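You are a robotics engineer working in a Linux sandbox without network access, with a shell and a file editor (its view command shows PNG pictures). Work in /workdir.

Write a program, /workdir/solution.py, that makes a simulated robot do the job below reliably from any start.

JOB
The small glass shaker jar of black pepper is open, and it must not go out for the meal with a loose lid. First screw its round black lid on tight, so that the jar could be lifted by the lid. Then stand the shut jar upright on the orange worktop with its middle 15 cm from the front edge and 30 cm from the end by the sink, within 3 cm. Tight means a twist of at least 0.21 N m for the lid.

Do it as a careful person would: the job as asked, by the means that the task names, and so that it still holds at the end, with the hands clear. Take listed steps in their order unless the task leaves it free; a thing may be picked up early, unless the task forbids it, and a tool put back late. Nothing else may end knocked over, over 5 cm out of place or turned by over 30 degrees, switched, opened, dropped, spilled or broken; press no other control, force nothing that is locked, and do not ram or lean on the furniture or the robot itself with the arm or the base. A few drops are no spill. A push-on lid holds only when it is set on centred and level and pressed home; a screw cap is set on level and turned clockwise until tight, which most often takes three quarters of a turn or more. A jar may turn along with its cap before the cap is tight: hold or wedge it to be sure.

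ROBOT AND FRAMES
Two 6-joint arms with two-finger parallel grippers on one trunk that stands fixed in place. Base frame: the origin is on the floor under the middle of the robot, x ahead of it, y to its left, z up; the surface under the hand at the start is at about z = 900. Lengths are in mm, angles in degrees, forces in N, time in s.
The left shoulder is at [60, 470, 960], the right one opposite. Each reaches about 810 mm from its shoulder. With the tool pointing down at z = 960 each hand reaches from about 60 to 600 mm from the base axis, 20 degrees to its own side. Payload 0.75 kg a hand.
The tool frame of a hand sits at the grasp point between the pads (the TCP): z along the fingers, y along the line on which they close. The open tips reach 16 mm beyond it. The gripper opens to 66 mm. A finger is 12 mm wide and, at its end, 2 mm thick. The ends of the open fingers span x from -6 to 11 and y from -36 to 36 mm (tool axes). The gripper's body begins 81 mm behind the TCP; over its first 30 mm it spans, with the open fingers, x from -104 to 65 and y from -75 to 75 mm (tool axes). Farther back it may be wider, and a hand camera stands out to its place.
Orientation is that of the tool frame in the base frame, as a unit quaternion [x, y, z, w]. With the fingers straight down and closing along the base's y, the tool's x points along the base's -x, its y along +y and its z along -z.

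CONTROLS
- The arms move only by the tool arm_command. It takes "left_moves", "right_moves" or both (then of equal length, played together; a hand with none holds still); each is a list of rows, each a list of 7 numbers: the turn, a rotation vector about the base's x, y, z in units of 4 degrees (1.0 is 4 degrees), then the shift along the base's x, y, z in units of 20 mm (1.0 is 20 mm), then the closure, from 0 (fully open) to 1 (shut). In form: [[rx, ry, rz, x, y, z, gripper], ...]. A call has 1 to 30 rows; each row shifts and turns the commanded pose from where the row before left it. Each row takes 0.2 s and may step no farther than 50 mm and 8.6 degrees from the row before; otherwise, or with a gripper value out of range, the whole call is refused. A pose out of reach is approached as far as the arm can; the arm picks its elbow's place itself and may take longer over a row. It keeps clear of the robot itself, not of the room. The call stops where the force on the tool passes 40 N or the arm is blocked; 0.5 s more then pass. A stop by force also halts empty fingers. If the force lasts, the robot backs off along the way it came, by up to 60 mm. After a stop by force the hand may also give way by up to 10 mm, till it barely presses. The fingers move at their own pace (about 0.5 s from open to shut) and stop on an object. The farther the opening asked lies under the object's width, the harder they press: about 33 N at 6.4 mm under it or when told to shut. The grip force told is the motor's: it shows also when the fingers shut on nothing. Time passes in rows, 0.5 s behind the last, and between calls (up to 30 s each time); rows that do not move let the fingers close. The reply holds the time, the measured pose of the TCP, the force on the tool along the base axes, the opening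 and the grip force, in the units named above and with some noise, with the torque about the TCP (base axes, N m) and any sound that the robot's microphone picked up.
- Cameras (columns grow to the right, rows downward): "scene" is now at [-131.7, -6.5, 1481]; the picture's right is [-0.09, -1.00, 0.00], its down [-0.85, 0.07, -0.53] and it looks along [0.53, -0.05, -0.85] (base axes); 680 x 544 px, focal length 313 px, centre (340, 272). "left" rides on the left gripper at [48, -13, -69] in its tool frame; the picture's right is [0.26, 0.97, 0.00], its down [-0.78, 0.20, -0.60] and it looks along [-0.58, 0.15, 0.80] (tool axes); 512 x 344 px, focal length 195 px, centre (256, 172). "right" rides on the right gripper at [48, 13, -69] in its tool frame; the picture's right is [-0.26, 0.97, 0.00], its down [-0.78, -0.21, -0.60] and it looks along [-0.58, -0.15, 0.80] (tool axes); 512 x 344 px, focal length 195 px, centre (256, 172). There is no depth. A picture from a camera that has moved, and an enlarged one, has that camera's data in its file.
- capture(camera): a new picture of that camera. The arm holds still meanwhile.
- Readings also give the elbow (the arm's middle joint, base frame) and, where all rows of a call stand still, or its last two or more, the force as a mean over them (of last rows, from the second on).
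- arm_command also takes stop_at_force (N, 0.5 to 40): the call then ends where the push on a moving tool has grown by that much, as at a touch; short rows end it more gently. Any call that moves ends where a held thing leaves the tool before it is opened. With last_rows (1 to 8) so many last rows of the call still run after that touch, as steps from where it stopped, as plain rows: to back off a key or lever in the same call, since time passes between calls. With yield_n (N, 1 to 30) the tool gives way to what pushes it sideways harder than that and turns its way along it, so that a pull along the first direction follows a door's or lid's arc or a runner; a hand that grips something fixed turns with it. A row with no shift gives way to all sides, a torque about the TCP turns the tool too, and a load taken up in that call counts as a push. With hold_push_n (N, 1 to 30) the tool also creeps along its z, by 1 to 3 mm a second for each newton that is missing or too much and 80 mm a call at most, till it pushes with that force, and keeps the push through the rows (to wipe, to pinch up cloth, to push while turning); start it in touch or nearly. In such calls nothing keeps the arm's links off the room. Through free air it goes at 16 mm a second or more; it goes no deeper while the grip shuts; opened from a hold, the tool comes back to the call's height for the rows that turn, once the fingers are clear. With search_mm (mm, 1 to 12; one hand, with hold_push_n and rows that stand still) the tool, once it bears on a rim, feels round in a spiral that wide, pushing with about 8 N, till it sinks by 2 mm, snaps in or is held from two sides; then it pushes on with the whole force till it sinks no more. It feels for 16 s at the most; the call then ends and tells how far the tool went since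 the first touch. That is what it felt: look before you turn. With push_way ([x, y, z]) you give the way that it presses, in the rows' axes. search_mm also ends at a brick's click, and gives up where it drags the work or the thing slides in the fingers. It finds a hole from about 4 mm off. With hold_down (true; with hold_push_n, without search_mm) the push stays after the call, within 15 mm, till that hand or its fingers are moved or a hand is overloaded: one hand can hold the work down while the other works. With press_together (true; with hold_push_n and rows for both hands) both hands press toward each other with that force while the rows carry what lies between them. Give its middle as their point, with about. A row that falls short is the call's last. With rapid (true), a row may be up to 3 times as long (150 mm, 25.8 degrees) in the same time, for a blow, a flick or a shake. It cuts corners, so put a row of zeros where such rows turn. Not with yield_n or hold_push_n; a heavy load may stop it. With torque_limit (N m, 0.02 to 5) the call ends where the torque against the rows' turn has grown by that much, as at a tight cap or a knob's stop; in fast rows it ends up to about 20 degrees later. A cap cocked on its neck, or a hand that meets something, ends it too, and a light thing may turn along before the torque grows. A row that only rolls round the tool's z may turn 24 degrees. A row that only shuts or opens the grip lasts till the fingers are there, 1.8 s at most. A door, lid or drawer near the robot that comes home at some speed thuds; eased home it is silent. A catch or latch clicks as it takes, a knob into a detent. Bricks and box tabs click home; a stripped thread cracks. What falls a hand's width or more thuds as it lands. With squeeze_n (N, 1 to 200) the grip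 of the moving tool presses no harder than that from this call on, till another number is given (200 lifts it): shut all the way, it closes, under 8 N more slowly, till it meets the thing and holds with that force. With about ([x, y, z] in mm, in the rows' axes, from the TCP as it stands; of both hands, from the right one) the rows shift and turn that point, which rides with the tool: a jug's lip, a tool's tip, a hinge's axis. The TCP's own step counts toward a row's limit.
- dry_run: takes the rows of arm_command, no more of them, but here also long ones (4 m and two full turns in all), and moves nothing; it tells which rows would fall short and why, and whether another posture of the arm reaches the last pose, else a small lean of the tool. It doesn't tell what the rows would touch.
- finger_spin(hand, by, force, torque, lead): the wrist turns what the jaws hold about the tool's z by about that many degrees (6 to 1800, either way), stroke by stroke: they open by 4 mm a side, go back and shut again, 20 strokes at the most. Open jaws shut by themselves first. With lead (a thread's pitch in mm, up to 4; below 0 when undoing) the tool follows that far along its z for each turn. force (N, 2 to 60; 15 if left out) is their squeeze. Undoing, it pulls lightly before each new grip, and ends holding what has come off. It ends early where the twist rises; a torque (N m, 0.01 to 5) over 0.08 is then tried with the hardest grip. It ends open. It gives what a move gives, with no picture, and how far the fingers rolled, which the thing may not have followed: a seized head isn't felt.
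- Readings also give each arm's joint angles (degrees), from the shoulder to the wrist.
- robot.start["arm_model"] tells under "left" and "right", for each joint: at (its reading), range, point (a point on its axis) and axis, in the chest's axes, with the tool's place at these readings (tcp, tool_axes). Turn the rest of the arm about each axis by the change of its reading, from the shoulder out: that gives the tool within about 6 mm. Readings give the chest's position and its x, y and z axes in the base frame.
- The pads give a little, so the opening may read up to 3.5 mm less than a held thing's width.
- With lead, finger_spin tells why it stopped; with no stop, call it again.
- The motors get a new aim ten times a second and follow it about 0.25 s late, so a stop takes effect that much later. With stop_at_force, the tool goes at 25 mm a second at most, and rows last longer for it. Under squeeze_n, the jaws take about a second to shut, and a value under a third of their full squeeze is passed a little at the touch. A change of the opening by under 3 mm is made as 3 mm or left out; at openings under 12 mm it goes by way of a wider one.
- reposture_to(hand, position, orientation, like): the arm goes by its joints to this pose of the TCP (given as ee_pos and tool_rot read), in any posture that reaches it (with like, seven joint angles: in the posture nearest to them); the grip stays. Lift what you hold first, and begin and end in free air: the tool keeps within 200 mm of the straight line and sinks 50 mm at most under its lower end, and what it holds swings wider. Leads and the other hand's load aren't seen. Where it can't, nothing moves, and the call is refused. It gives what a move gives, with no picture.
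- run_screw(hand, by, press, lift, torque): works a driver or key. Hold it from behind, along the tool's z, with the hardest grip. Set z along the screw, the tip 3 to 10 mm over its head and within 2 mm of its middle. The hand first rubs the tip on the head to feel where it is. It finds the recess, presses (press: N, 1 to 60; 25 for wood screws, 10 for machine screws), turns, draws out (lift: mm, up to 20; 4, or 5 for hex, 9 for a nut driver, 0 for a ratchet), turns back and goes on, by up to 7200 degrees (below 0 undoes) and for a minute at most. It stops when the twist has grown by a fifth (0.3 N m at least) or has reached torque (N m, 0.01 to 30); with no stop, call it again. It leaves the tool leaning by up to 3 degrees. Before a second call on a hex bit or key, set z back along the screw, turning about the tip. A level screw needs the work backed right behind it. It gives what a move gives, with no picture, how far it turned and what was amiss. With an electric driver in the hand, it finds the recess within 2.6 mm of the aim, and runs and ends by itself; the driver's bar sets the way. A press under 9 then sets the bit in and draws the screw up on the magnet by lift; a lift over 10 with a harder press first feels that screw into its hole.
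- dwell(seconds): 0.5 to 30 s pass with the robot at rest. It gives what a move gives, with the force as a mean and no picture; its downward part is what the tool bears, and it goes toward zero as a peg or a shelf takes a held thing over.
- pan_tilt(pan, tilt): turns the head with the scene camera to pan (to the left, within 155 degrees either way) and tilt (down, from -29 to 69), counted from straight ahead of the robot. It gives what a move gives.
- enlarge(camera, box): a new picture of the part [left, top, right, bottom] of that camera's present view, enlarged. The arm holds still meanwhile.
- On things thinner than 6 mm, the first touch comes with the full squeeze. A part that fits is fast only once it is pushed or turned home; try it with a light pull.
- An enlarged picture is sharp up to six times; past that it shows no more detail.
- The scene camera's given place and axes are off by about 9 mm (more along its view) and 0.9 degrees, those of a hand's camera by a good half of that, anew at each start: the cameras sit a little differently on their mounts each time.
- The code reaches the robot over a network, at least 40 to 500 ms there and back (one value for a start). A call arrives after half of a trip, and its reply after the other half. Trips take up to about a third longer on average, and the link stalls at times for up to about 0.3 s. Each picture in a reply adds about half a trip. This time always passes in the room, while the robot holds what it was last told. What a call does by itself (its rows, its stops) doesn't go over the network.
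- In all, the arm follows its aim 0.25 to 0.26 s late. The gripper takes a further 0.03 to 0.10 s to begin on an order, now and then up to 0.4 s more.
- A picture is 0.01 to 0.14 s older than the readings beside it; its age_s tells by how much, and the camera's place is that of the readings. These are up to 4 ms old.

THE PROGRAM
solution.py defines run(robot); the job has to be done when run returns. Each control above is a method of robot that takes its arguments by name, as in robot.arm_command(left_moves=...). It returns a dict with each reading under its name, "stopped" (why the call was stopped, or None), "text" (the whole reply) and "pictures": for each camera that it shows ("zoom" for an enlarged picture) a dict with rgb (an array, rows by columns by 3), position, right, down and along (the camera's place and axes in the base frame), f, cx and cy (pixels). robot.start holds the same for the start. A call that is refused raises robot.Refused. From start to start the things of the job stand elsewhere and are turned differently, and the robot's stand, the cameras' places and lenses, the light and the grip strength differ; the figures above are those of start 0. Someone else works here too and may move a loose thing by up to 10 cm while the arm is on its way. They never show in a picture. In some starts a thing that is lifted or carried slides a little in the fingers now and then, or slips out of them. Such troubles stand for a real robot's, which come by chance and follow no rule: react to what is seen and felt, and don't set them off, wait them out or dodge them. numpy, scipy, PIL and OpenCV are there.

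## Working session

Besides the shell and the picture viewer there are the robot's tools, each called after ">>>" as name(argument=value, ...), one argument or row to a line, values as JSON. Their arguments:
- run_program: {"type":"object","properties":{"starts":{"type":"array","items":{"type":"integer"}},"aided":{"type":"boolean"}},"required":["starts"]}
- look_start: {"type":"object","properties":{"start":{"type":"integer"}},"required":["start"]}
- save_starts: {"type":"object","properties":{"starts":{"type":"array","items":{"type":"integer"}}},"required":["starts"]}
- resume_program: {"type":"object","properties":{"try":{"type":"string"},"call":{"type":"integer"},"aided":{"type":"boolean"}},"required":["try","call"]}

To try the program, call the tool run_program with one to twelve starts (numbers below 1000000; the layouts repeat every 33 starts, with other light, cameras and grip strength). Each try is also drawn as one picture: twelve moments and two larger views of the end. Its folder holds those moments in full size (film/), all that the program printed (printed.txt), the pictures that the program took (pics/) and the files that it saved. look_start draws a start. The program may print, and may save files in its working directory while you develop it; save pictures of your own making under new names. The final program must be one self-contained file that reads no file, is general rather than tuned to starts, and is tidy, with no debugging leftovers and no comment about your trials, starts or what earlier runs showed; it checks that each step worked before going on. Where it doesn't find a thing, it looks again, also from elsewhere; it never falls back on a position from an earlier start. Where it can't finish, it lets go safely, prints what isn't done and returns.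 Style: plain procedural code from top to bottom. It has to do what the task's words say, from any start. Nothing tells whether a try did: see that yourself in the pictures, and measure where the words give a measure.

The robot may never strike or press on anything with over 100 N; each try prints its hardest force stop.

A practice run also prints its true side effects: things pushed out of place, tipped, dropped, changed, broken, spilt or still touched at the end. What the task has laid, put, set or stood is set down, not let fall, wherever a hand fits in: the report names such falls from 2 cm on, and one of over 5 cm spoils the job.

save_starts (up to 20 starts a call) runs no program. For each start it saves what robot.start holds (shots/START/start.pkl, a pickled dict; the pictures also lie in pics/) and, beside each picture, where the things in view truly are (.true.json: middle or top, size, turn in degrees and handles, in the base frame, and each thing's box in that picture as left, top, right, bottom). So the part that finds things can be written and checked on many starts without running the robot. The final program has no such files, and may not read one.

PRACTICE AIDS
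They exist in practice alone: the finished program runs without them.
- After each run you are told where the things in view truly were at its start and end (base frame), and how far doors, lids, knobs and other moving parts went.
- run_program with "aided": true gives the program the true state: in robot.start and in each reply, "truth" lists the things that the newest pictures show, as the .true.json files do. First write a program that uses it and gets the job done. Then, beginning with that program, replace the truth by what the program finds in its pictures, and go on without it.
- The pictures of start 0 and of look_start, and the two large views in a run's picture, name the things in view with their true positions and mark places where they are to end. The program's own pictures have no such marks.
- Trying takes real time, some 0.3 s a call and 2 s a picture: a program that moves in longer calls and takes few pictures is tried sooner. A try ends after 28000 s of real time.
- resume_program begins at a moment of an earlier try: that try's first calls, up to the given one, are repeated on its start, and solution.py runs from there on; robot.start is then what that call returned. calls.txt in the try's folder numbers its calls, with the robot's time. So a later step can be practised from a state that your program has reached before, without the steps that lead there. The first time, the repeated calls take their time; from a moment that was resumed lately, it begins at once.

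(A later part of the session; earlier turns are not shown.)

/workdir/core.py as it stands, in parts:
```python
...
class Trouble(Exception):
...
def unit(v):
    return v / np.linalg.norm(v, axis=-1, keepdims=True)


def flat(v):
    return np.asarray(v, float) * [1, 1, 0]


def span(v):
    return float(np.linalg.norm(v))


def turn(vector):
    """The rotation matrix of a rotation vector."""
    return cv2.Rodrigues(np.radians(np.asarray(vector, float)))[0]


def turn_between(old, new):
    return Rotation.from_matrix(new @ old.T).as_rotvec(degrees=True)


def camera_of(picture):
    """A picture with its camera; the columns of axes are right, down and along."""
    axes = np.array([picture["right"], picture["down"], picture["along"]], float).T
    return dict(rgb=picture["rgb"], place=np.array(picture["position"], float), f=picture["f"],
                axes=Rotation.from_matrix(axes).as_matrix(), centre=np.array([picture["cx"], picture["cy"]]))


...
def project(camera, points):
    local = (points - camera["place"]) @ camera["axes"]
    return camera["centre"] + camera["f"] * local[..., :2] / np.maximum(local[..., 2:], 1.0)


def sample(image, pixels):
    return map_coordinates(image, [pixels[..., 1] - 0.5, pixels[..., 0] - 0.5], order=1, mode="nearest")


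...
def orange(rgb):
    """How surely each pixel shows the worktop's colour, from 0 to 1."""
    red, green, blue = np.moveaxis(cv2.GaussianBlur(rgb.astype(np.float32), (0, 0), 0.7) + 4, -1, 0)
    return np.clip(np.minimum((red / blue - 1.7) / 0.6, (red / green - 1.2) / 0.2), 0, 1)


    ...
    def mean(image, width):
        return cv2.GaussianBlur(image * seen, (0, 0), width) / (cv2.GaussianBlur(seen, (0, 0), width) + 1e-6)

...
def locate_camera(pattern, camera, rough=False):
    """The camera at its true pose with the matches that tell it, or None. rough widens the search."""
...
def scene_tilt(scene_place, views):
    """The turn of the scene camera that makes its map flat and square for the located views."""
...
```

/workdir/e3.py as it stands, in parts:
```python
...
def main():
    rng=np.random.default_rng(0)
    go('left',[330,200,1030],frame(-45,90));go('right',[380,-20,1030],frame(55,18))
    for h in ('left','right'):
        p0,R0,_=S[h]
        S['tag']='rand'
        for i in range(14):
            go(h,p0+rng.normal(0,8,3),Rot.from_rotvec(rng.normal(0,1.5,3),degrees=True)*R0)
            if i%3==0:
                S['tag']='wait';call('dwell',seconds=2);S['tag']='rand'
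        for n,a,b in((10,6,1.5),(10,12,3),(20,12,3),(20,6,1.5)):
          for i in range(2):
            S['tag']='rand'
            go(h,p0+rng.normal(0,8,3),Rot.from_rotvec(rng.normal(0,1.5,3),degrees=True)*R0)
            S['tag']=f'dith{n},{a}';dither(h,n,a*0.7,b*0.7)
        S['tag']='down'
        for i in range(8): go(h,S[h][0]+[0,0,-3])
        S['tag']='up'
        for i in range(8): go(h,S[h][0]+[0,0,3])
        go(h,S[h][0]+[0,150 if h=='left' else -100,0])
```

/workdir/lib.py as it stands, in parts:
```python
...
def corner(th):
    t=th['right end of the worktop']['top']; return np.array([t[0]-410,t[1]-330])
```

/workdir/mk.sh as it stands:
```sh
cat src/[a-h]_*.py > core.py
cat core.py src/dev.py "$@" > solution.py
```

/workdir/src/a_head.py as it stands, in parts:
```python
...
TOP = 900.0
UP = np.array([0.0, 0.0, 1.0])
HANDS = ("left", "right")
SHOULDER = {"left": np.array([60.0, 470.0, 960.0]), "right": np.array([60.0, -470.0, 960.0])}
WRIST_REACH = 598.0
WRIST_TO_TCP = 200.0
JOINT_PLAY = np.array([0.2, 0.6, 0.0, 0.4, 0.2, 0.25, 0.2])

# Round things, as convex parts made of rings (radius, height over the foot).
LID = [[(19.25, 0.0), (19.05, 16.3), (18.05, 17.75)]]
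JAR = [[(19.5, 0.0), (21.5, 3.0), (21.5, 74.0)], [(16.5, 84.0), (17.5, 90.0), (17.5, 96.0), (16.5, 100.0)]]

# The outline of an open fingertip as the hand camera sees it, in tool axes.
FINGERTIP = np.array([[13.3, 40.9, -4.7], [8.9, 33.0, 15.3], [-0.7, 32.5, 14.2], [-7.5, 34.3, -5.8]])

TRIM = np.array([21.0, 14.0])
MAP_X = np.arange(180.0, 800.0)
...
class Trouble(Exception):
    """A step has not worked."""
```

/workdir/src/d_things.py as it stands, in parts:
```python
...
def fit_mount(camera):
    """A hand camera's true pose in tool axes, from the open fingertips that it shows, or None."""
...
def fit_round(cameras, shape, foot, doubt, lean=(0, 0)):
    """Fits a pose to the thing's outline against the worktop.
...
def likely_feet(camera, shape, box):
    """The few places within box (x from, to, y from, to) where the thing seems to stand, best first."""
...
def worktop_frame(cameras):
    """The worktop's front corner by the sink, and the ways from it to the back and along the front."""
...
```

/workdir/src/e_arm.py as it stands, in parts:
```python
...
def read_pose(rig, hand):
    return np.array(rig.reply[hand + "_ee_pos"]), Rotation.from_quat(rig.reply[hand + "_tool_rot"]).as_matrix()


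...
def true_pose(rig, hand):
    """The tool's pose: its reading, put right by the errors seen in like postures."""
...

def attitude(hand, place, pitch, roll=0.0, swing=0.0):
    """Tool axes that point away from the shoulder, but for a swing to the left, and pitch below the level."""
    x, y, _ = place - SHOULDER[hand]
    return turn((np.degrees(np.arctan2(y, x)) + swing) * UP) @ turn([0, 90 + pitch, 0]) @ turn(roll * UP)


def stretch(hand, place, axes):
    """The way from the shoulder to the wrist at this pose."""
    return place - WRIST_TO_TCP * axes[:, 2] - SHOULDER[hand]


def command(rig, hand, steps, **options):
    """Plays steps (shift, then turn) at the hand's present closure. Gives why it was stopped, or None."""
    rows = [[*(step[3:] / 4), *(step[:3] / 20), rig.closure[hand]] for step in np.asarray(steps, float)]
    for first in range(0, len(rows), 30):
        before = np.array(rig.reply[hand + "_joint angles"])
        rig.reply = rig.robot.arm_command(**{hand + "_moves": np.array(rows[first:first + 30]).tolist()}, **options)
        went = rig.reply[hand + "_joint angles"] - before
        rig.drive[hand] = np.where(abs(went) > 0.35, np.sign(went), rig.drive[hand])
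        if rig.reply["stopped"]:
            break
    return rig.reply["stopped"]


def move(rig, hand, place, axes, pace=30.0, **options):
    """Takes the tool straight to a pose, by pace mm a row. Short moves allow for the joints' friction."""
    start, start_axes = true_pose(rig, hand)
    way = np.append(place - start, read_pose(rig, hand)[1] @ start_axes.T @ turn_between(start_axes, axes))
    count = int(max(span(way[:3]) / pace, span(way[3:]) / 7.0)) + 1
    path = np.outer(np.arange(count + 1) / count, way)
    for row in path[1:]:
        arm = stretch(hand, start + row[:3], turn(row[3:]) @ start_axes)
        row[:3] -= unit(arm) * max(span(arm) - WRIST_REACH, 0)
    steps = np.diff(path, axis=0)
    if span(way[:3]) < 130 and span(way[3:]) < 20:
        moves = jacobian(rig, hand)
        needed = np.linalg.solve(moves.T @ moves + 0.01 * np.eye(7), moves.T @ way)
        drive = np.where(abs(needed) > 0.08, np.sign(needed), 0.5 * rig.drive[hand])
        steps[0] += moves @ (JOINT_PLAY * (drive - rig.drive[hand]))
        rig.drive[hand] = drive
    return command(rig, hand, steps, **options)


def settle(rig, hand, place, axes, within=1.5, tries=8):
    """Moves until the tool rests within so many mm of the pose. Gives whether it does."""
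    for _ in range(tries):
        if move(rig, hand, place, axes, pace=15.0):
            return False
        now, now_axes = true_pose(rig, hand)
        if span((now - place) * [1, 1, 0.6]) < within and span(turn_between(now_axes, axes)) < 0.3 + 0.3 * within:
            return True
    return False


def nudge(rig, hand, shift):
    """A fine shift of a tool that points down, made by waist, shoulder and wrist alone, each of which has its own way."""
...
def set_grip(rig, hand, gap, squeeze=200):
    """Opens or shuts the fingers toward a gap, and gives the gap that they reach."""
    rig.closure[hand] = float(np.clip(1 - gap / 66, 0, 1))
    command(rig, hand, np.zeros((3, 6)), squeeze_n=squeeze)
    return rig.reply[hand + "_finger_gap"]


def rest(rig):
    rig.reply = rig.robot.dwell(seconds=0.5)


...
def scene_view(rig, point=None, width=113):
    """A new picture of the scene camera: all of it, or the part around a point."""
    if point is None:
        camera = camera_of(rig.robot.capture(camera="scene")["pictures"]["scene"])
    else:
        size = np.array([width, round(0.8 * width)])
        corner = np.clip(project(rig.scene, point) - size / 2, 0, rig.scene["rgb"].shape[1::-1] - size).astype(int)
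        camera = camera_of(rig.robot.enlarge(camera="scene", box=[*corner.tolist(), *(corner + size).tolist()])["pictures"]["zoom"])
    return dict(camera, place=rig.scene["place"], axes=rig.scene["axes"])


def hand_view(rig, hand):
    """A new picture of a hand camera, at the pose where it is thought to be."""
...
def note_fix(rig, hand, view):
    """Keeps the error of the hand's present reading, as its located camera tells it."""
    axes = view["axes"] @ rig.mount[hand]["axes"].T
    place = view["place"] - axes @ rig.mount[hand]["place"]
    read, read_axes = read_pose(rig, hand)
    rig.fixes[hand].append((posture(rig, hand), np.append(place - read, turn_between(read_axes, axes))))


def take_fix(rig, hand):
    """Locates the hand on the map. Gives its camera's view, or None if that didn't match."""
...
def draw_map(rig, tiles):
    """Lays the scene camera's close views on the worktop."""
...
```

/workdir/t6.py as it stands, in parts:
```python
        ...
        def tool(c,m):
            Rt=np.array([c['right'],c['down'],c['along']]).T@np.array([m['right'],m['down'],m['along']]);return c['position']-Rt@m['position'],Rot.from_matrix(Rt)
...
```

```bash
cd /workdir; python3 - <<'E'
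s=open('src/a_head.py').read()
s=s.replace('''JOINT_PLAY = np.array([0.2, 0.6, 0.0, 0.4, 0.2, 0.25, 0.2])
''','''JOINT_PLAY = np.array([0.2, 0.6, 0.0, 0.4, 0.2, 0.25, 0.2])
OPEN = 66.0
CLEAR = TOP + 170
PITCHES = (90, 80, 70, 60, 50, 40)
SIDE_PITCH, SIDE_SWING = 7, 25
LOOKOUTS = {"left": [(380, 230), (440, 380), (380, 100)], "right": [(380, -120), (440, -20), (440, -220)]}

GOAL = np.array([150.0, 300.0])
TIGHT = 0.21
''')
s=s.replace('''
# The outline of an open''','''MOUTH, SEAT, WAIST = 100.0, 89.0, 66.0
SHUT = [JAR[0], [(radius, height + SEAT - 1) for radius, height in LID[0]]]

# The outline of an open''')
s=s.replace('''
TRIM =''','''PAD = np.array([1.0, 0.0, 8.0])
GRIPPER = np.array([(x, side * y, z) for side in (-1, 1) for x, y, z in (
    (0, 38, 10), (18, 62, -35), (-18, 62, -35), (25, 75, -75), (-25, 75, -75), (25, 30, -75), (-25, 30, -75),
    (66, 25, -70), (50, 15, -55), (-65, 20, -95), (-104, 25, -95))])

TRIM =''')
open('src/a_head.py','w').write(s)
s=open('src/e_arm.py').read()
s=s.replace("1 - gap / 66","1 - gap / OPEN")
s=s.replace('''def attitude(hand, place, pitch, roll=0.0, swing=0.0):''','''def attitude(hand, place, pitch, swing=0.0):''').replace(''' @ turn([0, 90 + pitch, 0]) @ turn(roll * UP)''',''' @ turn([0, 90 + pitch, 0])''')
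s=s.replace('''def command(''','''def reaches(hand, place, axes):
    return span(stretch(hand, place, axes)) < WRIST_REACH - 4


def steepest(hand, places, swing=0.0):
    """The steepest pitch at which the hand reaches all these places."""
    for pitch in PITCHES:
        if all(reaches(hand, place, attitude(hand, place, pitch, swing)) for place in places):
            return pitch
    raise Trouble(f"the {hand} hand does not reach that far")


def command(''')
s=s.replace('''def move(rig, hand, place, axes, pace=30.0, **options):''','''def move(rig, hand, place, axes, pace=30.0):''')
s=s.replace('''    return command(rig, hand, steps, **options)
''','''    if command(rig, hand, steps):
        raise Trouble(f"the {hand} arm was stopped on its way ({rig.reply['stopped']})")
''')
s=s.replace('''        if move(rig, hand, place, axes, pace=15.0):
            return False
''','''        move(rig, hand, place, axes, pace=15.0)
''').replace('''span(turn_between(now_axes, axes)) < 0.3 + 0.3 * within:
            return True
    return False
''','''span(turn_between(now_axes, axes)) < 0.3 + 0.3 * within:
            return
    if span(now - place) > within + 4:
        raise Trouble(f"the {hand} hand did not get to its place")
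''').replace("of the pose. Gives whether it does.","of the pose.").replace("within=1.5, tries=8):","within=1.5):").replace("range(tries)","range(8)")
open('src/e_arm.py','w').write(s)
E
cat > src/f_steps.py <<'E'
def look_from(rig, hand, spot):
    place = np.array([*spot, CLEAR])
    move(rig, hand, place, attitude(hand, place, steepest(hand, [place])))


def park(rig, hand):
    """Takes a hand that is clear of everything out of the scene camera's way."""
    place = SHOULDER[hand] + [250, 0, 170]
    if span(true_pose(rig, hand)[0] - place) > 50:
        move(rig, hand, place, attitude(hand, place, 90, SIDE_SWING), pace=40.0)


def calibrate(rig, hand):
    """Finds how the camera sits on the hand, and gives a view of it that is located on the map."""
    rig.mount.pop(hand, None)
    for spot in LOOKOUTS[hand]:
        look_from(rig, hand, spot)
        view = hand_view(rig, hand)
        place, axes = read_pose(rig, hand)
        mount = fit_mount(dict(view, place=(view["place"] - place) @ axes, axes=axes.T @ view["axes"]))
        view = locate_camera(rig.pattern, view, rough=True)
        if mount and view:
            rig.mount[hand] = mount
            note_fix(rig, hand, view)
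            park(rig, hand)
            return view
    raise Trouble(f"the {hand} hand's camera could not be located")


def find(rig, name, shapes, least, size_doubt=0.0):
    """The pose of a thing that stands on the worktop, sought with the scene camera and then with the hands'."""
    box = [rig.corner[0], rig.corner[0] + 320, rig.corner[1], rig.corner[1] + 950]
    for hand, spot in [(None, None)] + [(hand, spot) for hand in HANDS for spot in LOOKOUTS[hand]]:
        if hand:
            look_from(rig, hand, spot)
        view = take_fix(rig, hand) if hand else scene_view(rig)
        if hand:
            park(rig, hand)
        best, best_share = None, least
        for foot in likely_feet(view, shapes[0], box) if view else []:
            close = view if hand else scene_view(rig, foot + 40 * UP)
            for shape in shapes:
                pose, share = fit_round([close], shape, foot, (5, 0, 0, size_doubt))
                if share > best_share:
                    best, best_share = pose, share
            if best_share > least + 0.2:
                break
        if best is not None:
            return best
    raise Trouble(f"the {name} was not found standing on the worktop")


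def find_jar(rig):
    return find(rig, "jar", [JAR, SHUT], 0.45)[:3]


def survey(rig):
    """Maps the worktop, sets the map's scale by the lid's size and finds the jar's place."""
    for hand in HANDS:
        park(rig, hand)
    rig.reply = rig.robot.pan_tilt(pan=4, tilt=46)
    rest(rig)
    rig.scene = camera_of(rig.robot.capture(camera="scene")["pictures"]["scene"])
    rig.corner, ways = worktop_frame([rig.scene])
    spots = [(110, 110), (110, 380), (110, 650), (110, 900), (420, 150), (420, 500), (420, 850)]
    tiles = draw_map(rig, [scene_view(rig, rig.corner + spot @ ways, int(0.43 * rig.scene["f"])) for spot in spots])
    rig.scene["axes"] = scene_tilt(rig.scene["place"], [calibrate(rig, hand) for hand in HANDS]) @ rig.scene["axes"]
    draw_map(rig, tiles)
    size = find(rig, "lid", [LID], 0.7, size_doubt=0.03)[5]
    rig.scene["place"][2] = TOP + (rig.scene["place"][2] - TOP) / size
    rig.corner, rig.ways = worktop_frame(draw_map(rig, tiles))
    rig.fixes = {hand: [] for hand in HANDS}
    rig.goal = rig.corner + GOAL @ rig.ways


def close_views(rig, hand, point):
    """Locates the hand, and gives the views of a point that it and the scene camera have."""
    return [view for view in (take_fix(rig, hand), scene_view(rig, point)) if view]


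def bare_share(views, point, radius):
    """How much of a level disc some view shows as bare worktop."""
    disc = point + radius * np.array([turn(angle * UP)[0] * share for angle in range(0, 360, 30) for share in (0.5, 1)])
    shares = [0.0]
    for view in views:
        pixels = project(view, disc)
        inside = (pixels > 0).all(1) & (pixels < view["rgb"].shape[1::-1]).all(1)
        shares.append(np.mean(inside & (sample(orange(view["rgb"]), pixels) > 0.7)))
    return max(shares)


def check_place(views, name, shape, foot):
    """Where a standing thing is exactly, if it is still about where it was."""
    pose, share = fit_round(views, shape, foot, (4, 0, 0, 0))
    if share < 0.4 or bare_share(views, pose[:3] + 10 * UP, 13) > 0.2:
        raise Trouble(f"the {name} is no longer where it was")
    return pose[:3]


def lid_sits(views, jar):
    """Whether the lid is level and down on the jar's neck."""
    pose, share = fit_round(views, LID, jar + (SEAT + 2) * UP, (0.7, 6, 6, 0))
    return share > 0.38 and -5.5 < pose[2] - TOP - SEAT < 2.5 and span(pose[3:5]) < 7


# ---------------------------------------------------------------- handling

def come_over(rig, hand, point, axes):
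    """Brings the open hand from a clear height to 60 mm before the point."""
    if not rig.fixes[hand]:
        look_from(rig, hand, LOOKOUTS[hand][0])
        take_fix(rig, hand)
    before = point - axes @ PAD - 60 * axes[:, 2]
    move(rig, hand, flat(before) + max(CLEAR, before[2]) * UP, axes)


def reach_for(rig, hand, point, axes):
    """Puts the open pads on both sides of the point."""
    settle(rig, hand, point - axes @ PAD - 20 * axes[:, 2], axes, within=2.5)
    settle(rig, hand, point - axes @ PAD, axes, within=1.2)


def grasp(rig, hand, name, foot):
    """Shuts the fingers gently and then hard, and notes where the thing's foot is in the tool."""
    set_grip(rig, hand, 0, squeeze=10)
    if not 35.5 < set_grip(rig, hand, 0) < 45:
        raise Trouble(f"the {hand} hand has missed the {name}")
    place, axes = true_pose(rig, hand)
    rig.held[hand] = (foot - place) @ axes * [1, 0, 1]


def held_foot(rig, hand):
    """Where the foot of the held thing is now."""
    if rig.reply[hand + "_finger_gap"] < 25:
        raise Trouble(f"the {hand} hand has lost what it held")
    place, axes = true_pose(rig, hand)
    return place + axes @ rig.held[hand]


def check_hold(rig, hand, shape, views, axes):
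    """Measures how the thing now sits in the fingers. Gives the axes, turned so that it is upright with them."""
    place, now = true_pose(rig, hand)
    lean = np.degrees(np.cross(UP, now @ axes.T @ UP))[:2]
    pose, share = fit_round(views, shape, held_foot(rig, hand), (3, 4, 4, 0), lean)
    if share < 0.3:
        raise Trouble(f"what the {hand} hand holds has slid out of place")
    rig.held[hand] = (pose[:3] - place) @ now
    slid = np.append(pose[3:5] - lean, 0) @ now[:, 1]
    return axes @ turn([0, -slid, 0]) if abs(slid) > 3 else axes


def touch_down(rig, hand):
    """Lowers the hand in small steps until the worktop bears what it holds, then eases off."""
    lag = 0.0
    for _ in range(30):
        height = held_foot(rig, hand)[2]
        if command(rig, hand, [[0, 0, -2, 0, 0, 0]]):
            return
        lag = 0.0 if height - held_foot(rig, hand)[2] > 0.8 else lag + 2
        if lag >= (4 if height < TOP + 1.5 else 12):
            command(rig, hand, [[0, 0, lag, 0, 0, 0]])
            return
    raise Trouble("the worktop was not felt")


def release(rig, hand):
    """Opens the fingers, at first just a little."""
    set_grip(rig, hand, 47)
    rig.held.pop(hand, None)
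    set_grip(rig, hand, OPEN)


def withdraw(rig, hand):
    """Draws the open hand back and up to a clear height."""
    place, axes = true_pose(rig, hand)
    if place[2] < CLEAR - 25:
        place = place - 60 * axes[:, 2]
        move(rig, hand, place, axes, pace=10.0)
    if place[2] < CLEAR - 10:
        move(rig, hand, flat(place) + (CLEAR + 10) * UP, axes)


def carry_jar(rig, hand, target, axes):
    """Carries the held jar low over the worktop and stands it at the target, where the tool has these axes."""
    start, start_axes = held_foot(rig, hand), true_pose(rig, hand)[1]
    legs = int(span(target - start) / 70) + 1
    for share in np.arange(legs + 1) / legs:
        now = turn(share * turn_between(start_axes, axes)) @ start_axes
        foot = start + share * (target - start) + 16 * UP
        move(rig, hand, foot - now @ rig.held[hand], now, pace=10.0 if share else 4.0)
        take_fix(rig, hand)
        if held_foot(rig, hand)[2] < TOP + 10:
            move(rig, hand, foot - now @ rig.held[hand], now, pace=4.0)
    axes = check_hold(rig, hand, SHUT, [scene_view(rig, target + 60 * UP)], axes)
    move(rig, hand, target + 7 * UP - axes @ rig.held[hand], axes, pace=3.0)
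    touch_down(rig, hand)
    release(rig, hand)
    withdraw(rig, hand)
    park(rig, hand)


# ---------------------------------------------------------------- the job

def plan_lid_grasp(lid, jar):
    """The steepest pitch, and a swing, with which the left hand takes the lid clear of the jar and reaches its mouth."""
    for pitch in PITCHES[PITCHES.index(steepest("left", [flat(jar) + (CLEAR + 20) * UP])):]:
        options = []
        for swing in range(-40, 141, 10):
            axes = attitude("left", lid, pitch, swing)
            points = lid + 12 * UP + (GRIPPER - PAD) @ axes.T - jar
            points = np.vstack([points - back * axes[:, 2] for back in (0, 30, 60)])
            room = np.maximum(np.linalg.norm(points[:, :2], axis=1) - 22, points[:, 2] - MOUTH).min()
            if room > 14 and reaches("left", flat(lid - 60 * axes[:, 2]) + CLEAR * UP, axes):
                options.append((min(room, 35) - 0.05 * abs(swing), swing))
        if options:
            return pitch, max(options)[1]
    raise Trouble("the left hand cannot get at the lid")


def take_lid(rig, jar):
    """Picks the lid up from the worktop. Gives the pitch at which it is level."""
    lid = find(rig, "lid", [LID], 0.7)[:3]
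    pitch, swing = plan_lid_grasp(lid, jar)
    axes = attitude("left", lid, pitch, swing)
    come_over(rig, "left", lid + 12 * UP, axes)
    for near in (True, False):
        views = close_views(rig, "left", lid)
        lid = check_place(views, "lid", LID, lid)
        if bare_share(views + [scene_view(rig, jar)], jar + 10 * UP, 13) > 0.3:
            raise Trouble("the jar is no longer where it was")
        if near:
            settle(rig, "left", lid + 12 * UP - axes @ PAD - 45 * axes[:, 2], axes, within=6)
    reach_for(rig, "left", lid + 12 * UP, axes)
    grasp(rig, "left", "lid", lid)
    withdraw(rig, "left")
    return pitch


def lower_lid(rig, mouth):
    """Lowers the lid, kept centred, until it is down on the neck or rests lightly on the rim."""
    lag = 0.0
    for _ in range(50):
        miss = held_foot(rig, "left") - mouth
        entered, centred = miss[2] < -2, span(flat(miss)) < 0.6
        rests = lag > (3.5 if miss[2] < 2 else 9)
        if miss[2] < -8.5 or rests and (centred or entered) and miss[2] < 4:
            return
        down = 1.8 * (not rests and (miss[2] > 3.5 or entered or centred))
        if nudge(rig, "left", -0.7 * flat(miss) - down * UP):
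            break
        sunk = miss[2] + mouth[2] - held_foot(rig, "left")[2]
        lag = 0.0 if sunk > 1 else lag + down
    raise Trouble("the lid could not be set on the jar's mouth")


def set_lid_on(rig, jar, pitch):
    """Sets the held lid on the neck of the standing jar."""
    axes = attitude("left", jar, pitch)
    beyond = -25 * unit(flat(axes[:, 0]))
    move(rig, "left", flat(jar + beyond) + CLEAR * UP, axes)
    settle(rig, "left", jar + beyond + (MOUTH + 35) * UP - axes @ rig.held["left"], axes, within=5)
    views = close_views(rig, "left", jar + 90 * UP)
    jar = check_place(views, "jar", JAR, jar)
    axes = check_hold(rig, "left", LID, views, axes)
    settle(rig, "left", jar + (MOUTH + 14) * UP - axes @ rig.held["left"], axes)
    views = close_views(rig, "left", jar + 70 * UP)
    if span(check_place(views, "jar", JAR, jar) - jar) > 2:
        raise Trouble("the jar has been moved")
    check_hold(rig, "left", LID, views, axes)
    lower_lid(rig, jar + MOUTH * UP)
    release(rig, "left")
    withdraw(rig, "left")
    park(rig, "left")


def cap_jar(rig):
    """Sees to it that the lid sits on the jar's neck. Gives the jar's foot."""
    for _ in range(4):
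        jar = find_jar(rig)
        views = [scene_view(rig, jar + 60 * UP)]
        if lid_sits(views, jar):
            return jar
        set_lid_on(rig, jar, take_lid(rig, jar))
    raise Trouble("the lid does not sit on the jar's neck")


def workplace(rig, jar):
    """The nearest place where the right hand can hold the jar while the left stands upright over it."""
    def room(place):
        back = (place - rig.corner) @ rig.ways[0]
        return min(497 - span(flat(place - SHOULDER["left"])), 748 - span(flat(place - SHOULDER["right"])), back - 35, 180 - back)

    if room(jar) > 0:
        return jar
    places = [rig.corner + (back, along) @ rig.ways for back in range(50, 170, 10) for along in range(200, 900, 10)]
    return min(places, key=lambda place: span(place - jar) + 20 * max(18 - room(place), 0))


def bring_jar(rig, jar):
    """Moves the jar to the workplace, if need be, with the left hand from above. Gives its foot."""
    target = workplace(rig, jar)
    if target is jar:
        return jar
    pitch = steepest("left", [flat(jar) + CLEAR * UP, flat(target) + CLEAR * UP])
    axes = attitude("left", jar, pitch)
    come_over(rig, "left", jar + MOUTH * UP, axes)
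    jar = check_place(close_views(rig, "left", jar + 60 * UP), "jar", SHUT, jar)
    settle(rig, "left", jar + WAIST * UP - axes @ PAD - 65 * axes[:, 2], axes, within=2.5)
    reach_for(rig, "left", jar + WAIST * UP, axes)
    grasp(rig, "left", "jar", jar)
    carry_jar(rig, "left", target, attitude("left", target, pitch))
    jar = cap_jar(rig)
    if span(jar - target) > 15:
        raise Trouble("the jar is not at the workplace")
    return jar


def hold_jar(rig, jar):
    """Grips the standing jar from the side with the right hand."""
    if not rig.fixes["right"]:
        look_from(rig, "right", LOOKOUTS["right"][0])
        take_fix(rig, "right")
    axes = attitude("right", jar, SIDE_PITCH, SIDE_SWING)
    ahead = unit(flat(axes[:, 2]))
    between = flat(jar - 150 * ahead) + CLEAR * UP
    move(rig, "right", between, attitude("right", between, 45, SIDE_SWING + 10))
    take_fix(rig, "right")
    for back, rise in ((100, 40), (55, 10)):
        jar = check_place([scene_view(rig, jar + 50 * UP)], "jar", SHUT, jar)
        settle(rig, "right", jar + (WAIST + rise) * UP - back * ahead, axes, within=rise / 4)
        take_fix(rig, "right")
    jar = check_place([scene_view(rig, jar + 50 * UP)], "jar", SHUT, jar)
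    settle(rig, "right", jar + WAIST * UP - 3 * ahead, axes)
    grasp(rig, "right", "jar", jar)


def turn_lid(rig, twists):
    """One clockwise stroke of up to half a turn, pressing lightly. Gives whether the lid came tight.

    twists gathers the readings; the first ones, of the free thread, tell the friction."""
    axis, turned = read_pose(rig, "left")[1][:, 2], 0
    while turned < 180:
        net = np.array(twists) - min(np.median(twists[:5] or [0]), 0.12)
        if len(net) > 1 and net[-2:].min() > 1.8 * TIGHT or len(net) > 9 and net[-10:].min() > 1.1 * TIGHT:
            return True
        step = 5 if len(net) and net[-1] > 0.5 * TIGHT else 15
        if command(rig, "left", [np.append(np.zeros(3), step / 2 * axis)] * 2, hold_push_n=3):
            raise Trouble("the left hand was stopped while it turned the lid")
        turned += step
        twists.append(-read_pose(rig, "left")[1][:, 2] @ rig.reply["left_torque"])
    return False


def screw_lid(rig):
    """Turns the lid, stroke by stroke, until it is tight on the jar that the right hand holds."""
    twists = []
    axes = attitude("left", held_foot(rig, "right"), 90, 140)
    for _ in range(5):
        lid = held_foot(rig, "right") + SEAT * UP
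        come_over(rig, "left", lid + 10 * UP, axes)
        pose, share = fit_round(close_views(rig, "left", lid), LID, lid, (3, 2, 0, 0))
        if share < 0.3:
            raise Trouble("the lid is not to be seen on the jar")
        reach_for(rig, "left", flat(pose[:3]) + (TOP + SEAT + 8) * UP + axes[:, 0] * PAD[0], axes)
        grasp(rig, "left", "lid", lid)
        tight = turn_lid(rig, twists)
        release(rig, "left")
        withdraw(rig, "left")
        if tight:
            park(rig, "left")
            return
    raise Trouble("the lid does not come tight")


E
cat > e8.py <<'E'
def main(robot):
    rig=SimpleNamespace(robot=robot,reply=robot.start,mount={},held={},fixes={h:[] for h in HANDS},closure={h:0. for h in HANDS},drive={h:np.zeros(7) for h in HANDS})
    RIG.append(rig)
    survey(rig);jar=cap_jar(rig);jar=bring_jar(rig,jar);hold_jar(rig,jar);screw_lid(rig)
    carry_jar(rig,'right',rig.goal,attitude('right',rig.goal,SIDE_PITCH,SIDE_SWING))
    jar=find_jar(rig);say('END',jar-rig.goal,lid_sits([scene_view(rig,jar+60*UP)],jar))
E
cat > src/dev.py <<'E'

import pickle,time,traceback
np.set_printoptions(precision=1,suppress=True,linewidth=220)
LOG=[];TR={};DUMP={};RIG=[];LINES=[]
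def note(*a):LINES.append(' '.join(map(str,(len(LOG),)+a)))
def say(*a):note(*a);print(*a)
def tr():return [(*map(int,TR[k]['centre']),TR[k]['tilt'],int(TR[k]['yaw'])) for k in('lid','spice jar') if k in TR]
class Spy:
    def __init__(s,robot):
        s._r=robot;s.start=robot.start;s.Refused=robot.Refused
        for t in robot.start.get('truth',[]):TR[t['name']]=t
    def __getattr__(s,n):
        def f(**k):
            r=getattr(s._r,n)(**k)
            for t in r.get('truth',[]):TR[t['name']]=t
            LOG.append((n,k,{a:b for a,b in r.items() if a!='pictures'}))
            ex=[l for l in r['text'].split('\n') if not l.startswith(('left_','right_','chest','head','clock','left joints','right joints','taken'))]
            if ex and n not in('enlarge','capture'):say('   #',len(LOG),n,ex)
            return r
        return f
def _fmt(v):
    if isinstance(v,np.ndarray):return str(v) if v.ndim==1 else 'R'+str(v[:,2]*57.3)
    if isinstance(v,float):return '%.2f'%v
    if isinstance(v,tuple):return '('+' '.join(map(_fmt,v))+')'
    if isinstance(v,dict):return 'view%d'%len(v.get('points',[]))
    if isinstance(v,list):
        for n in('LID','JAR','SHUT'):
            if v is globals()[n]:return n
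        return '['+' '.join(map(_fmt,v))+']'
    return '' if isinstance(v,SimpleNamespace) else str(v)
def _wrap(n,loud=False):
    if n not in globals():return
    g=globals()[n]
    def f(*a,**k):
        if loud:note('>>',n,*map(_fmt,a))
        if n=='take_fix':b=true_pose(*a)
        r=g(*a,**k);x=''
        if n=='take_fix':c=true_pose(*a);x=_fmt((c[0],c[1],c[0]-b[0],turn_between(b[1],c[1])))
        if n=='fit_round':DUMP[len(LOG),len(LINES)]=([dict(c,rgb=cv2.imencode('.jpg',c['rgb'],[1,95])[1]) for c in a[0]],a[1:],r);x=_fmt(r[0][:3]-a[2])+' %.3f '%r[0][5]+str(tr())
        if n=='lower_lid':x=_fmt(held_foot(a[0],'left')-a[1])
        if n=='touch_down':x=_fmt(held_foot(*a))
        note('  ',n,*map(_fmt,a),'->',_fmt(r),x);return r
    globals()[n]=f
for _n in 'take_fix fit_round bare_share lid_sits plan_lid_grasp lower_lid touch_down turn_lid set_grip check_hold'.split():_wrap(_n)
for _n in 'survey take_lid set_lid_on bring_jar hold_jar screw_lid carry_jar let_go straighten_lid find'.split():_wrap(_n,True)
if 'run' in globals():main=run
def run(robot):
    try: main(Spy(robot))
    except Exception: say(traceback.format_exc()[-600:])
    finally: pickle.dump((LOG,DUMP),open('log.pkl','wb'));open('notes.txt','w').write('\n'.join(LINES))
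E
sh mk.sh e8.py; python3 -c "import solution"
```

```text
(no output)
```

>>> run_program(
  starts=[21,0,30],
  aided=true,
)

```text
start 21: the program ran to its end; ended at 226 s after 165 calls; force stops 0; side effects: spice jar is still touched; spice jar/cap is still touched; picture: runs/019_start21/film.png
truly, at the start (base frame, mm): spice jar middle [349.0, 158.0, 950.0], turned 63.0 degrees; right end of the worktop top [660.0, 30.0, 900.0], turned -90.0 degrees; lid middle [297.0, 50.0, 909.0], turned -90.0 degrees; top right unit drawer middle [493.0, -50.0, 780.0], slid to 0.0 (shut 0.0, open 475.0); fork middle [620.0, -35.0, 911.0], turned -2.0 degrees; spoon middle [620.0, -85.0, 909.0], turned 3.0 degrees; steel cup middle [609.0, 491.0, 916.0], turned -90.0 degrees; mixing bowl middle [660.0, 120.0, 950.0], turned -90.0 degrees; wooden spoon middle [665.0, 305.0, 908.0], turned 10.0 degrees; olive bowl middle [590.0, 560.0, 920.0], turned -90.0 degrees
truly, at the end (base frame, mm): spice jar middle [402.0, 15.0, 951.0], turned 44.0 degrees; right end of the worktop top [660.0, 30.0, 900.0], turned -90.0 degrees; lid middle [401.0, 15.0, 995.0], turned 5.0 degrees; top right unit drawer middle [493.0, -50.0, 780.0], slid to 0.0 (shut 0.0, open 475.0); fork middle [620.0, -35.0, 911.0], turned -2.0 degrees; spoon middle [620.0, -85.0, 909.0], turned 3.0 degrees; mixing bowl middle [660.0, 120.0, 950.0], turned -90.0 degrees; olive middle [589.0, 579.0, 926.0], turned -11.0 degrees; olive bowl middle [590.0, 560.0, 920.0], turned -90.0 degrees; second right unit drawer middle [493.0, -50.0, 636.0], slid to 0.0 (shut 0.0, open 475.0); steel cup middle [609.0, 491.0, 916.0], turned -90.0 degrees; olive middle [611.0, 558.0, 926.0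], turned -92.0 degrees; anchovy dish middle [579.0, 665.0, 911.0], turned -90.0 degrees; anchovy fillet middle [579.0, 659.0, 912.0], turned -93.0 degrees; mint bowl middle [663.0, 537.0, 920.0], turned -90.0 degrees; mayonnaise bowl middle [644.0, 615.0, 923.0], turned -90.0 degrees
truly, parts that move: top right unit drawer slides from 0 (shut) to 475 (open) mm: 0 at the start, 0 to 0 on the way, 0 at the end; second right unit drawer slides from 0 (shut) to 475 (open) mm: 0 at the start, 0 to 0 on the way, 0 at the end
n
    carry_jar(rig,'right',rig.goal,attitude('right',rig.goal,SIDE_PITCH,SIDE_SWING))
    ~~~~~~~~~^^^^^^^^^^^^^^^^^^^^^^^^^^^^^^^^^^^^^^^^^^^^^^^^^^^^^^^^^^^^^^^^^^^^^^^
  File "solution.py", line 942, in f
    r=g(*a,**k);x=''
  File "solution.py", line 725, in carry_jar
    axes = check_hold(rig, hand, SHUT, [scene_view(rig, target + 60 * UP)], axes)
  File "solution.py", line 942, in f
    r=g(*a,**k);x=''
  File "solution.py", line 677, in check_hold
    raise Trouble(f"what the {hand} hand holds has slid out of place")
<run_path>.Trouble: what the right hand holds has slid out of place

start 0: the program ran to its end; ended at 104 s after 99 calls; force stops 0; side effects: spice jar is still touched; spice jar/cap is still touched; picture: runs/019_start0/film.png
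truly, at the start (base frame, mm): spice jar middle [427.0, 232.0, 950.0], turned 19.0 degrees; right end of the worktop top [710.0, 30.0, 900.0], turned -90.0 degrees; lid middle [414.0, 50.0, 909.0], turned -90.0 degrees; top right unit drawer middle [543.0, -50.0, 780.0], slid to 0.0 (shut 0.0, open 475.0); fork middle [670.0, -35.0, 911.0], turned -2.0 degrees
truly, at the end (base frame, mm): spice jar middle [406.0, 182.0, 950.0], turned 6.0 degrees; right end of the worktop top [710.0, 30.0, 900.0], turned -90.0 degrees; lid middle [406.0, 181.0, 998.0], turned -98.0 degrees; mixing bowl middle [710.0, 120.0, 950.0], turned -90.0 degrees; top right unit drawer middle [543.0, -50.0, 780.0], slid to 0.0 (shut 0.0, open 475.0); wooden spoon middle [715.0, 305.0, 908.0], turned 10.0 degrees; fork middle [670.0, -35.0, 911.0], turned -2.0 degrees; steel cup middle [659.0, 491.0, 916.0], turned -90.0 degrees; spoon middle [670.0, -85.0, 909.0], turned 3.0 degrees; second right unit drawer middle [543.0, -50.0, 636.0], slid to 0.0 (shut 0.0, open 475.0)
truly, parts that move: top right unit drawer slides from 0 (shut) to 475 (open) mm: 0 at the start, 0 to 0 on the way, 0 at the end; second right unit drawer slides from 0 (shut) to 475 (open) mm: 0 at the start, 0 to 0 on the way, 0 at the end
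solution.py", line 842, in bring_jar
    carry_jar(rig, "left", target, attitude("left", target, pitch))
    ~~~~~~~~~^^^^^^^^^^^^^^^^^^^^^^^^^^^^^^^^^^^^^^^^^^^^^^^^^^^^^^
  File "solution.py", line 942, in f
    r=g(*a,**k);x=''
  File "solution.py", line 725, in carry_jar
    axes = check_hold(rig, hand, SHUT, [scene_view(rig, target + 60 * UP)], axes)
  File "solution.py", line 942, in f
    r=g(*a,**k);x=''
  File "solution.py", line 677, in check_hold
    raise Trouble(f"what the {hand} hand holds has slid out of place")
<run_path>.Trouble: what the left hand holds has slid out of place

start 30: the program ran to its end; ended at 127 s after 110 calls; force stops 0; side effects: spice jar tipped; picture: runs/019_start30/film.png
truly, at the start (base frame, mm): spice jar middle [357.0, 71.0, 950.0], turned -38.0 degrees; right end of the worktop top [660.0, -170.0, 900.0], turned -90.0 degrees; lid middle [330.0, -112.0, 909.0], turned -90.0 degrees; top right unit drawer middle [493.0, -250.0, 780.0], slid to 0.0 (shut 0.0, open 475.0); fork middle [620.0, -235.0, 911.0], turned -2.0 degrees; spoon middle [620.0, -285.0, 909.0], turned 3.0 degrees; mixing bowl middle [660.0, -80.0, 950.0], turned -90.0 degrees; steel cup middle [609.0, 291.0, 916.0], turned -90.0 degrees; wooden spoon middle [665.0, 105.0, 908.0], turned 10.0 degrees
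truly, at the end (base frame, mm): spice jar middle [357.0, -43.0, 921.0], turned -126.0 degrees; right end of the worktop top [660.0, -170.0, 900.0], turned -90.0 degrees; anchovy fillet middle [574.0, 476.0, 914.0], turned -90.0 degrees; anchovy dish middle [579.0, 465.0, 911.0], turned -90.0 degrees; anchovy fillet middle [579.0, 459.0, 912.0], turned -93.0 degrees; gherkin bowl middle [585.0, 543.0, 920.0], turned -90.0 degrees; olive middle [589.0, 378.0, 926.0], turned -11.0 degrees; olive bowl middle [590.0, 360.0, 920.0], turned -90.0 degrees; olive middle [611.0, 358.0, 926.0], turned -93.0 degrees; garlic dish middle [650.0, 459.0, 956.0], turned -90.0 degrees; chilli sauce dish middle [642.0, 544.0, 957.0], turned -90.0 degrees; mayonnaise bowl middle [644.0, 415.0, 923.0], turned -90.0 degrees; onion bowl middle [651.0, 503.0, 923.0], turned -90.0 degrees; steel cup middle [609.0, 291.0, 916.0], turned -90.0 degrees; celery bowl middle [646.0, 593.0, 923.0], turned -90.0 degrees; mint bowl middle [663.0, 337.0, 920.0], turned -90.0 degrees
truly, parts that move: top right unit drawer slides from 0 (shut) to 475 (open) mm: 0 at the start, 0 to 0 on the way, 0 at the end; second right unit drawer slides from 0 (shut) to 475 (open) mm: 0 at the start, 0 to 0 on the way, 0 at the end
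 "solution.py", line 959, in main
    survey(rig);jar=cap_jar(rig);jar=bring_jar(rig,jar);hold_jar(rig,jar);screw_lid(rig)
                    ~~~~~~~^^^^^
  File "solution.py", line 810, in cap_jar
    jar = find_jar(rig)
  File "solution.py", line 585, in find_jar
    return find(rig, "jar", [JAR, SHUT], 0.45)[:3]
           ~~~~^^^^^^^^^^^^^^^^^^^^^^^^^^^^^^^
  File "solution.py", line 942, in f
    r=g(*a,**k);x=''
  File "solution.py", line 581, in find
    raise Trouble(f"the {name} was not found standing on the worktop")
<run_path>.Trouble: the jar was not found standing on the worktop
```

```bash
cd /workdir; cut -c1-220 runs/019_start30/notes.txt | head -50
```

```text
0 >> survey 
20 >> find  lid [LID] 0.70
22    fit_round [view0] LID [ 320.7 -114.2  900. ] (5 0 0 0.03) -> ([ 319.4 -114.5  900.     0.     0.     1. ] 0.98) [-1.3 -0.3  0. ] 1.013 [(330, -112, 909, 0, -90), (357, 71, 950, 0, -38)]
22    find  lid [LID] 0.70 -> [ 319.4 -114.5  900.     0.     0.     1. ] 
22    survey  -> None 
22 >> find  jar [JAR SHUT] 0.45
24    fit_round [view0] JAR [341.2  69.8 900. ] (5 0 0 0.00) -> ([338.8  69.7 900.    0.    0.    1. ] 0.81) [-2.5 -0.2  0. ] 1.000 [(330, -112, 909, 0, -90), (357, 71, 950, 0, -38)]
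24    fit_round [view0] SHUT [341.2  69.8 900. ] (5 0 0 0.00) -> ([339.5  69.5 900.    0.    0.    1. ] 0.32) [-1.7 -0.3  0. ] 1.000 [(330, -112, 909, 0, -90), (357, 71, 950, 0, -38)]
24    find  jar [JAR SHUT] 0.45 -> [338.8  69.7 900.    0.    0.    1. ] 
25    fit_round [view0] LID [338.8  69.7 991. ] (0.70 6 6 0) -> ([338.9  69.2 980.5   5.3   1.8   1. ] 0.43) [  0.1  -0.4 -10.5] 1.000 [(330, -112, 909, 0, -90), (357, 71, 950, 0, -38)]
25    lid_sits [view0] [338.8  69.7 900. ] -> False 
25 >> take_lid  [338.8  69.7 900. ]
25 >> find  lid [LID] 0.70
27    fit_round [view0] LID [ 314.2 -113.2  900. ] (5 0 0 0.00) -> ([ 313.8 -113.   900.     0.     0.     1. ] 0.98) [-0.4  0.2  0. ] 1.000 [(330, -112, 909, 0, -90), (357, 71, 950, 0, -38)]
27    find  lid [LID] 0.70 -> [ 313.8 -113.   900.     0.     0.     1. ] 
27    plan_lid_grasp [ 313.8 -113.   900. ] [338.8  69.7 900. ] -> (60 0) 
30    take_fix  left -> view504 ([ 356.4  230.4 1074.2] R[ -1.6  -0.9 -57.3] [-19.3  -1.7  -0.3] [-0.2  1.3  0.8])
33    take_fix  left -> view333 ([ 305.4  -77.8 1062.7] R[ 11.  -25.3 -50.2] [ 3.4 -1.6  0.5] [-0.1 -0.5  0.1])
34    fit_round [view333 view0] LID [ 313.8 -113.   900. ] (4 0 0 0) -> ([ 313.9 -112.9  900.     0.     0.     1. ] 0.99) [0.1 0.1 0. ] 1.000 [(330, -112, 909, 0, -90), (357, 71, 950, 0, -38)]
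34    bare_share [view333 view0] [ 313.9 -112.9  910. ] 13 -> 0.00 
35    bare_share [view333 view0 view0] [338.8  69.7 910. ] 13 -> 0.00 
38    take_fix  left -> view165 ([306.  -86.2 961.7] R[ 12.2 -26.2 -49.5] [ 0.6 -0.3 -0.5] [ 0.  -0.1  0.1])
39    fit_round [view165 view0] LID [ 313.9 -112.9  900. ] (4 0 0 0) -> ([ 314.  -112.9  900.     0.     0.     1. ] 0.99) [ 0.1 -0.   0. ] 1.000 [(330, -112, 909, 0, -90), (357, 71, 950, 0, -38)]
39    bare_share [view165 view0] [ 314.  -112.9  910. ] 13 -> 0.00 
40    bare_share [view165 view0 view0] [338.8  69.7 910. ] 13 -> 0.00 
48    set_grip  left 0 -> 38.20 
49    set_grip  left 0 -> 37.60 
51    take_lid  [338.8  69.7 900. ] -> 60 
51 >> set_lid_on  [338.8  69.7 900. ] 60
55    take_fix  left -> view256 ([ 351.1   53.1 1054.7] R[ 16.2 -23.6 -49.7] [-0.3  0.3  0.4] [-0.2 -0.2  0.1])
56    fit_round [view256 view0] JAR [338.8  69.7 900. ] (4 0 0 0) -> ([338.8  69.9 900.    0.    0.    1. ] 0.77) [-0.   0.3  0. ] 1.000 [(370, 52, 1046, 1, -78), (357, 71, 950, 0, -38)]
56    bare_share [view256 view0] [338.8  69.9 910. ] 13 -> 0.00 
56    fit_round [view256 view0] LID [ 352.4   51.1 1036.3] (3 4 4 0) [-0.2  0.4] -> ([ 352.6   51.  1035.8   -0.5    1.5    1. ] 0.74) [ 0.2 -0.1 -0.5] 1.000 [(370, 52, 1046, 1, -78), (357, 71, 950, 0, -38)]
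56    check_hold  left LID [view256 view0] R[ 16.4 -23.5 -49.6] -> R[ 16.4 -23.5 -49.6] 
61    take_fix  left -> view198 ([ 337.4   72.1 1035.2] R[ 16.5 -23.9 -49.4] [ 0.6 -0.4  0.4] [ 0. -0. -0.])
62    fit_round [view198 view0] JAR [338.8  69.9 900. ] (4 0 0 0) -> ([339.7  69.6 900.    0.    0.    1. ] 0.44) [ 0.9 -0.4  0. ] 1.000 [(357, 71, 1026, 1, -79), (357, 71, 950, 0, -38)]
62    bare_share [view198 view0] [339.7  69.6 910. ] 13 -> 0.00 
62    fit_round [view198 view0] LID [ 339.    70.  1016.2] (3 4 4 0) [-0.4 -0.1] -> ([ 339.2   69.9 1016.1   -0.7    0.6    1. ] 0.77) [ 0.2 -0.1 -0.1] 1.000 [(357, 71, 1026, 1, -79), (357, 71, 950, 0, -38)]
62    check_hold  left LID [view198 view0] R[ 16.4 -23.5 -49.6] -> R[ 16.4 -23.5 -49.6] 
81    lower_lid  [ 338.8   69.9 1000. ] -> None [ 0.7 -0.6 -9.1]
82    set_grip  left 47 -> 47.50 
83    set_grip  left 66.00 -> 65.50 
85    set_lid_on  [338.8  69.7 900. ] 60 -> None 
85 >> find  jar [JAR SHUT] 0.45
89    take_fix  left -> view475 ([ 382.5  234.9 1068.3] R[ -1.    1.  -57.3] [ 0.2 -1.3 -0.3] [-0.2  0.  -0.2])
90    fit_round [view475] JAR [389.2 123.8 900. ] (5 0 0 0.00) -> ([392.  124.6 900.    0.    0.    1. ] 0.14) [2.8 0.8 0. ] 1.000 [(318, -12, 920, 90, 51), (357, -43, 921, 90, -126)]
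90    fit_round [view475] SHUT [389.2 123.8 900. ] (5 0 0 0.00) -> ([392.  124.6 900.    0.    0.    1. ] 0.15) [2.7 0.8 0. ] 1.000 [(318, -12, 920, 90, 51), (357, -43, 921, 90, -126)]
90    fit_round [view475] JAR [530.2 318.8 900. ] (5 0 0 0.00) -> ([526.9 315.7 900.    0.    0.    1. ] 0.12) [-3.3 -3.1  0. ] 1.000 [(318, -12, 920, 90, 51), (357, -43, 921, 90, -126)]
90    fit_round [view475] SHUT [530.2 318.8 900. ] (5 0 0 0.00) -> ([523.7 316.4 900.    0.    0.    1. ] 0.12) [-6.5 -2.4  0. ] 1.000 [(318, -12, 920, 90, 51), (357, -43, 921, 90, -126)]
90    fit_round [view475] JAR [380.2 135.8 900. ] (5 0 0 0.00) -> ([388.6 129.7 900.    0.    0.    1. ] 0.10) [ 8.3 -6.2  0. ] 1.000 [(318, -12, 920, 90, 51), (357, -43, 921, 90, -126)]
```

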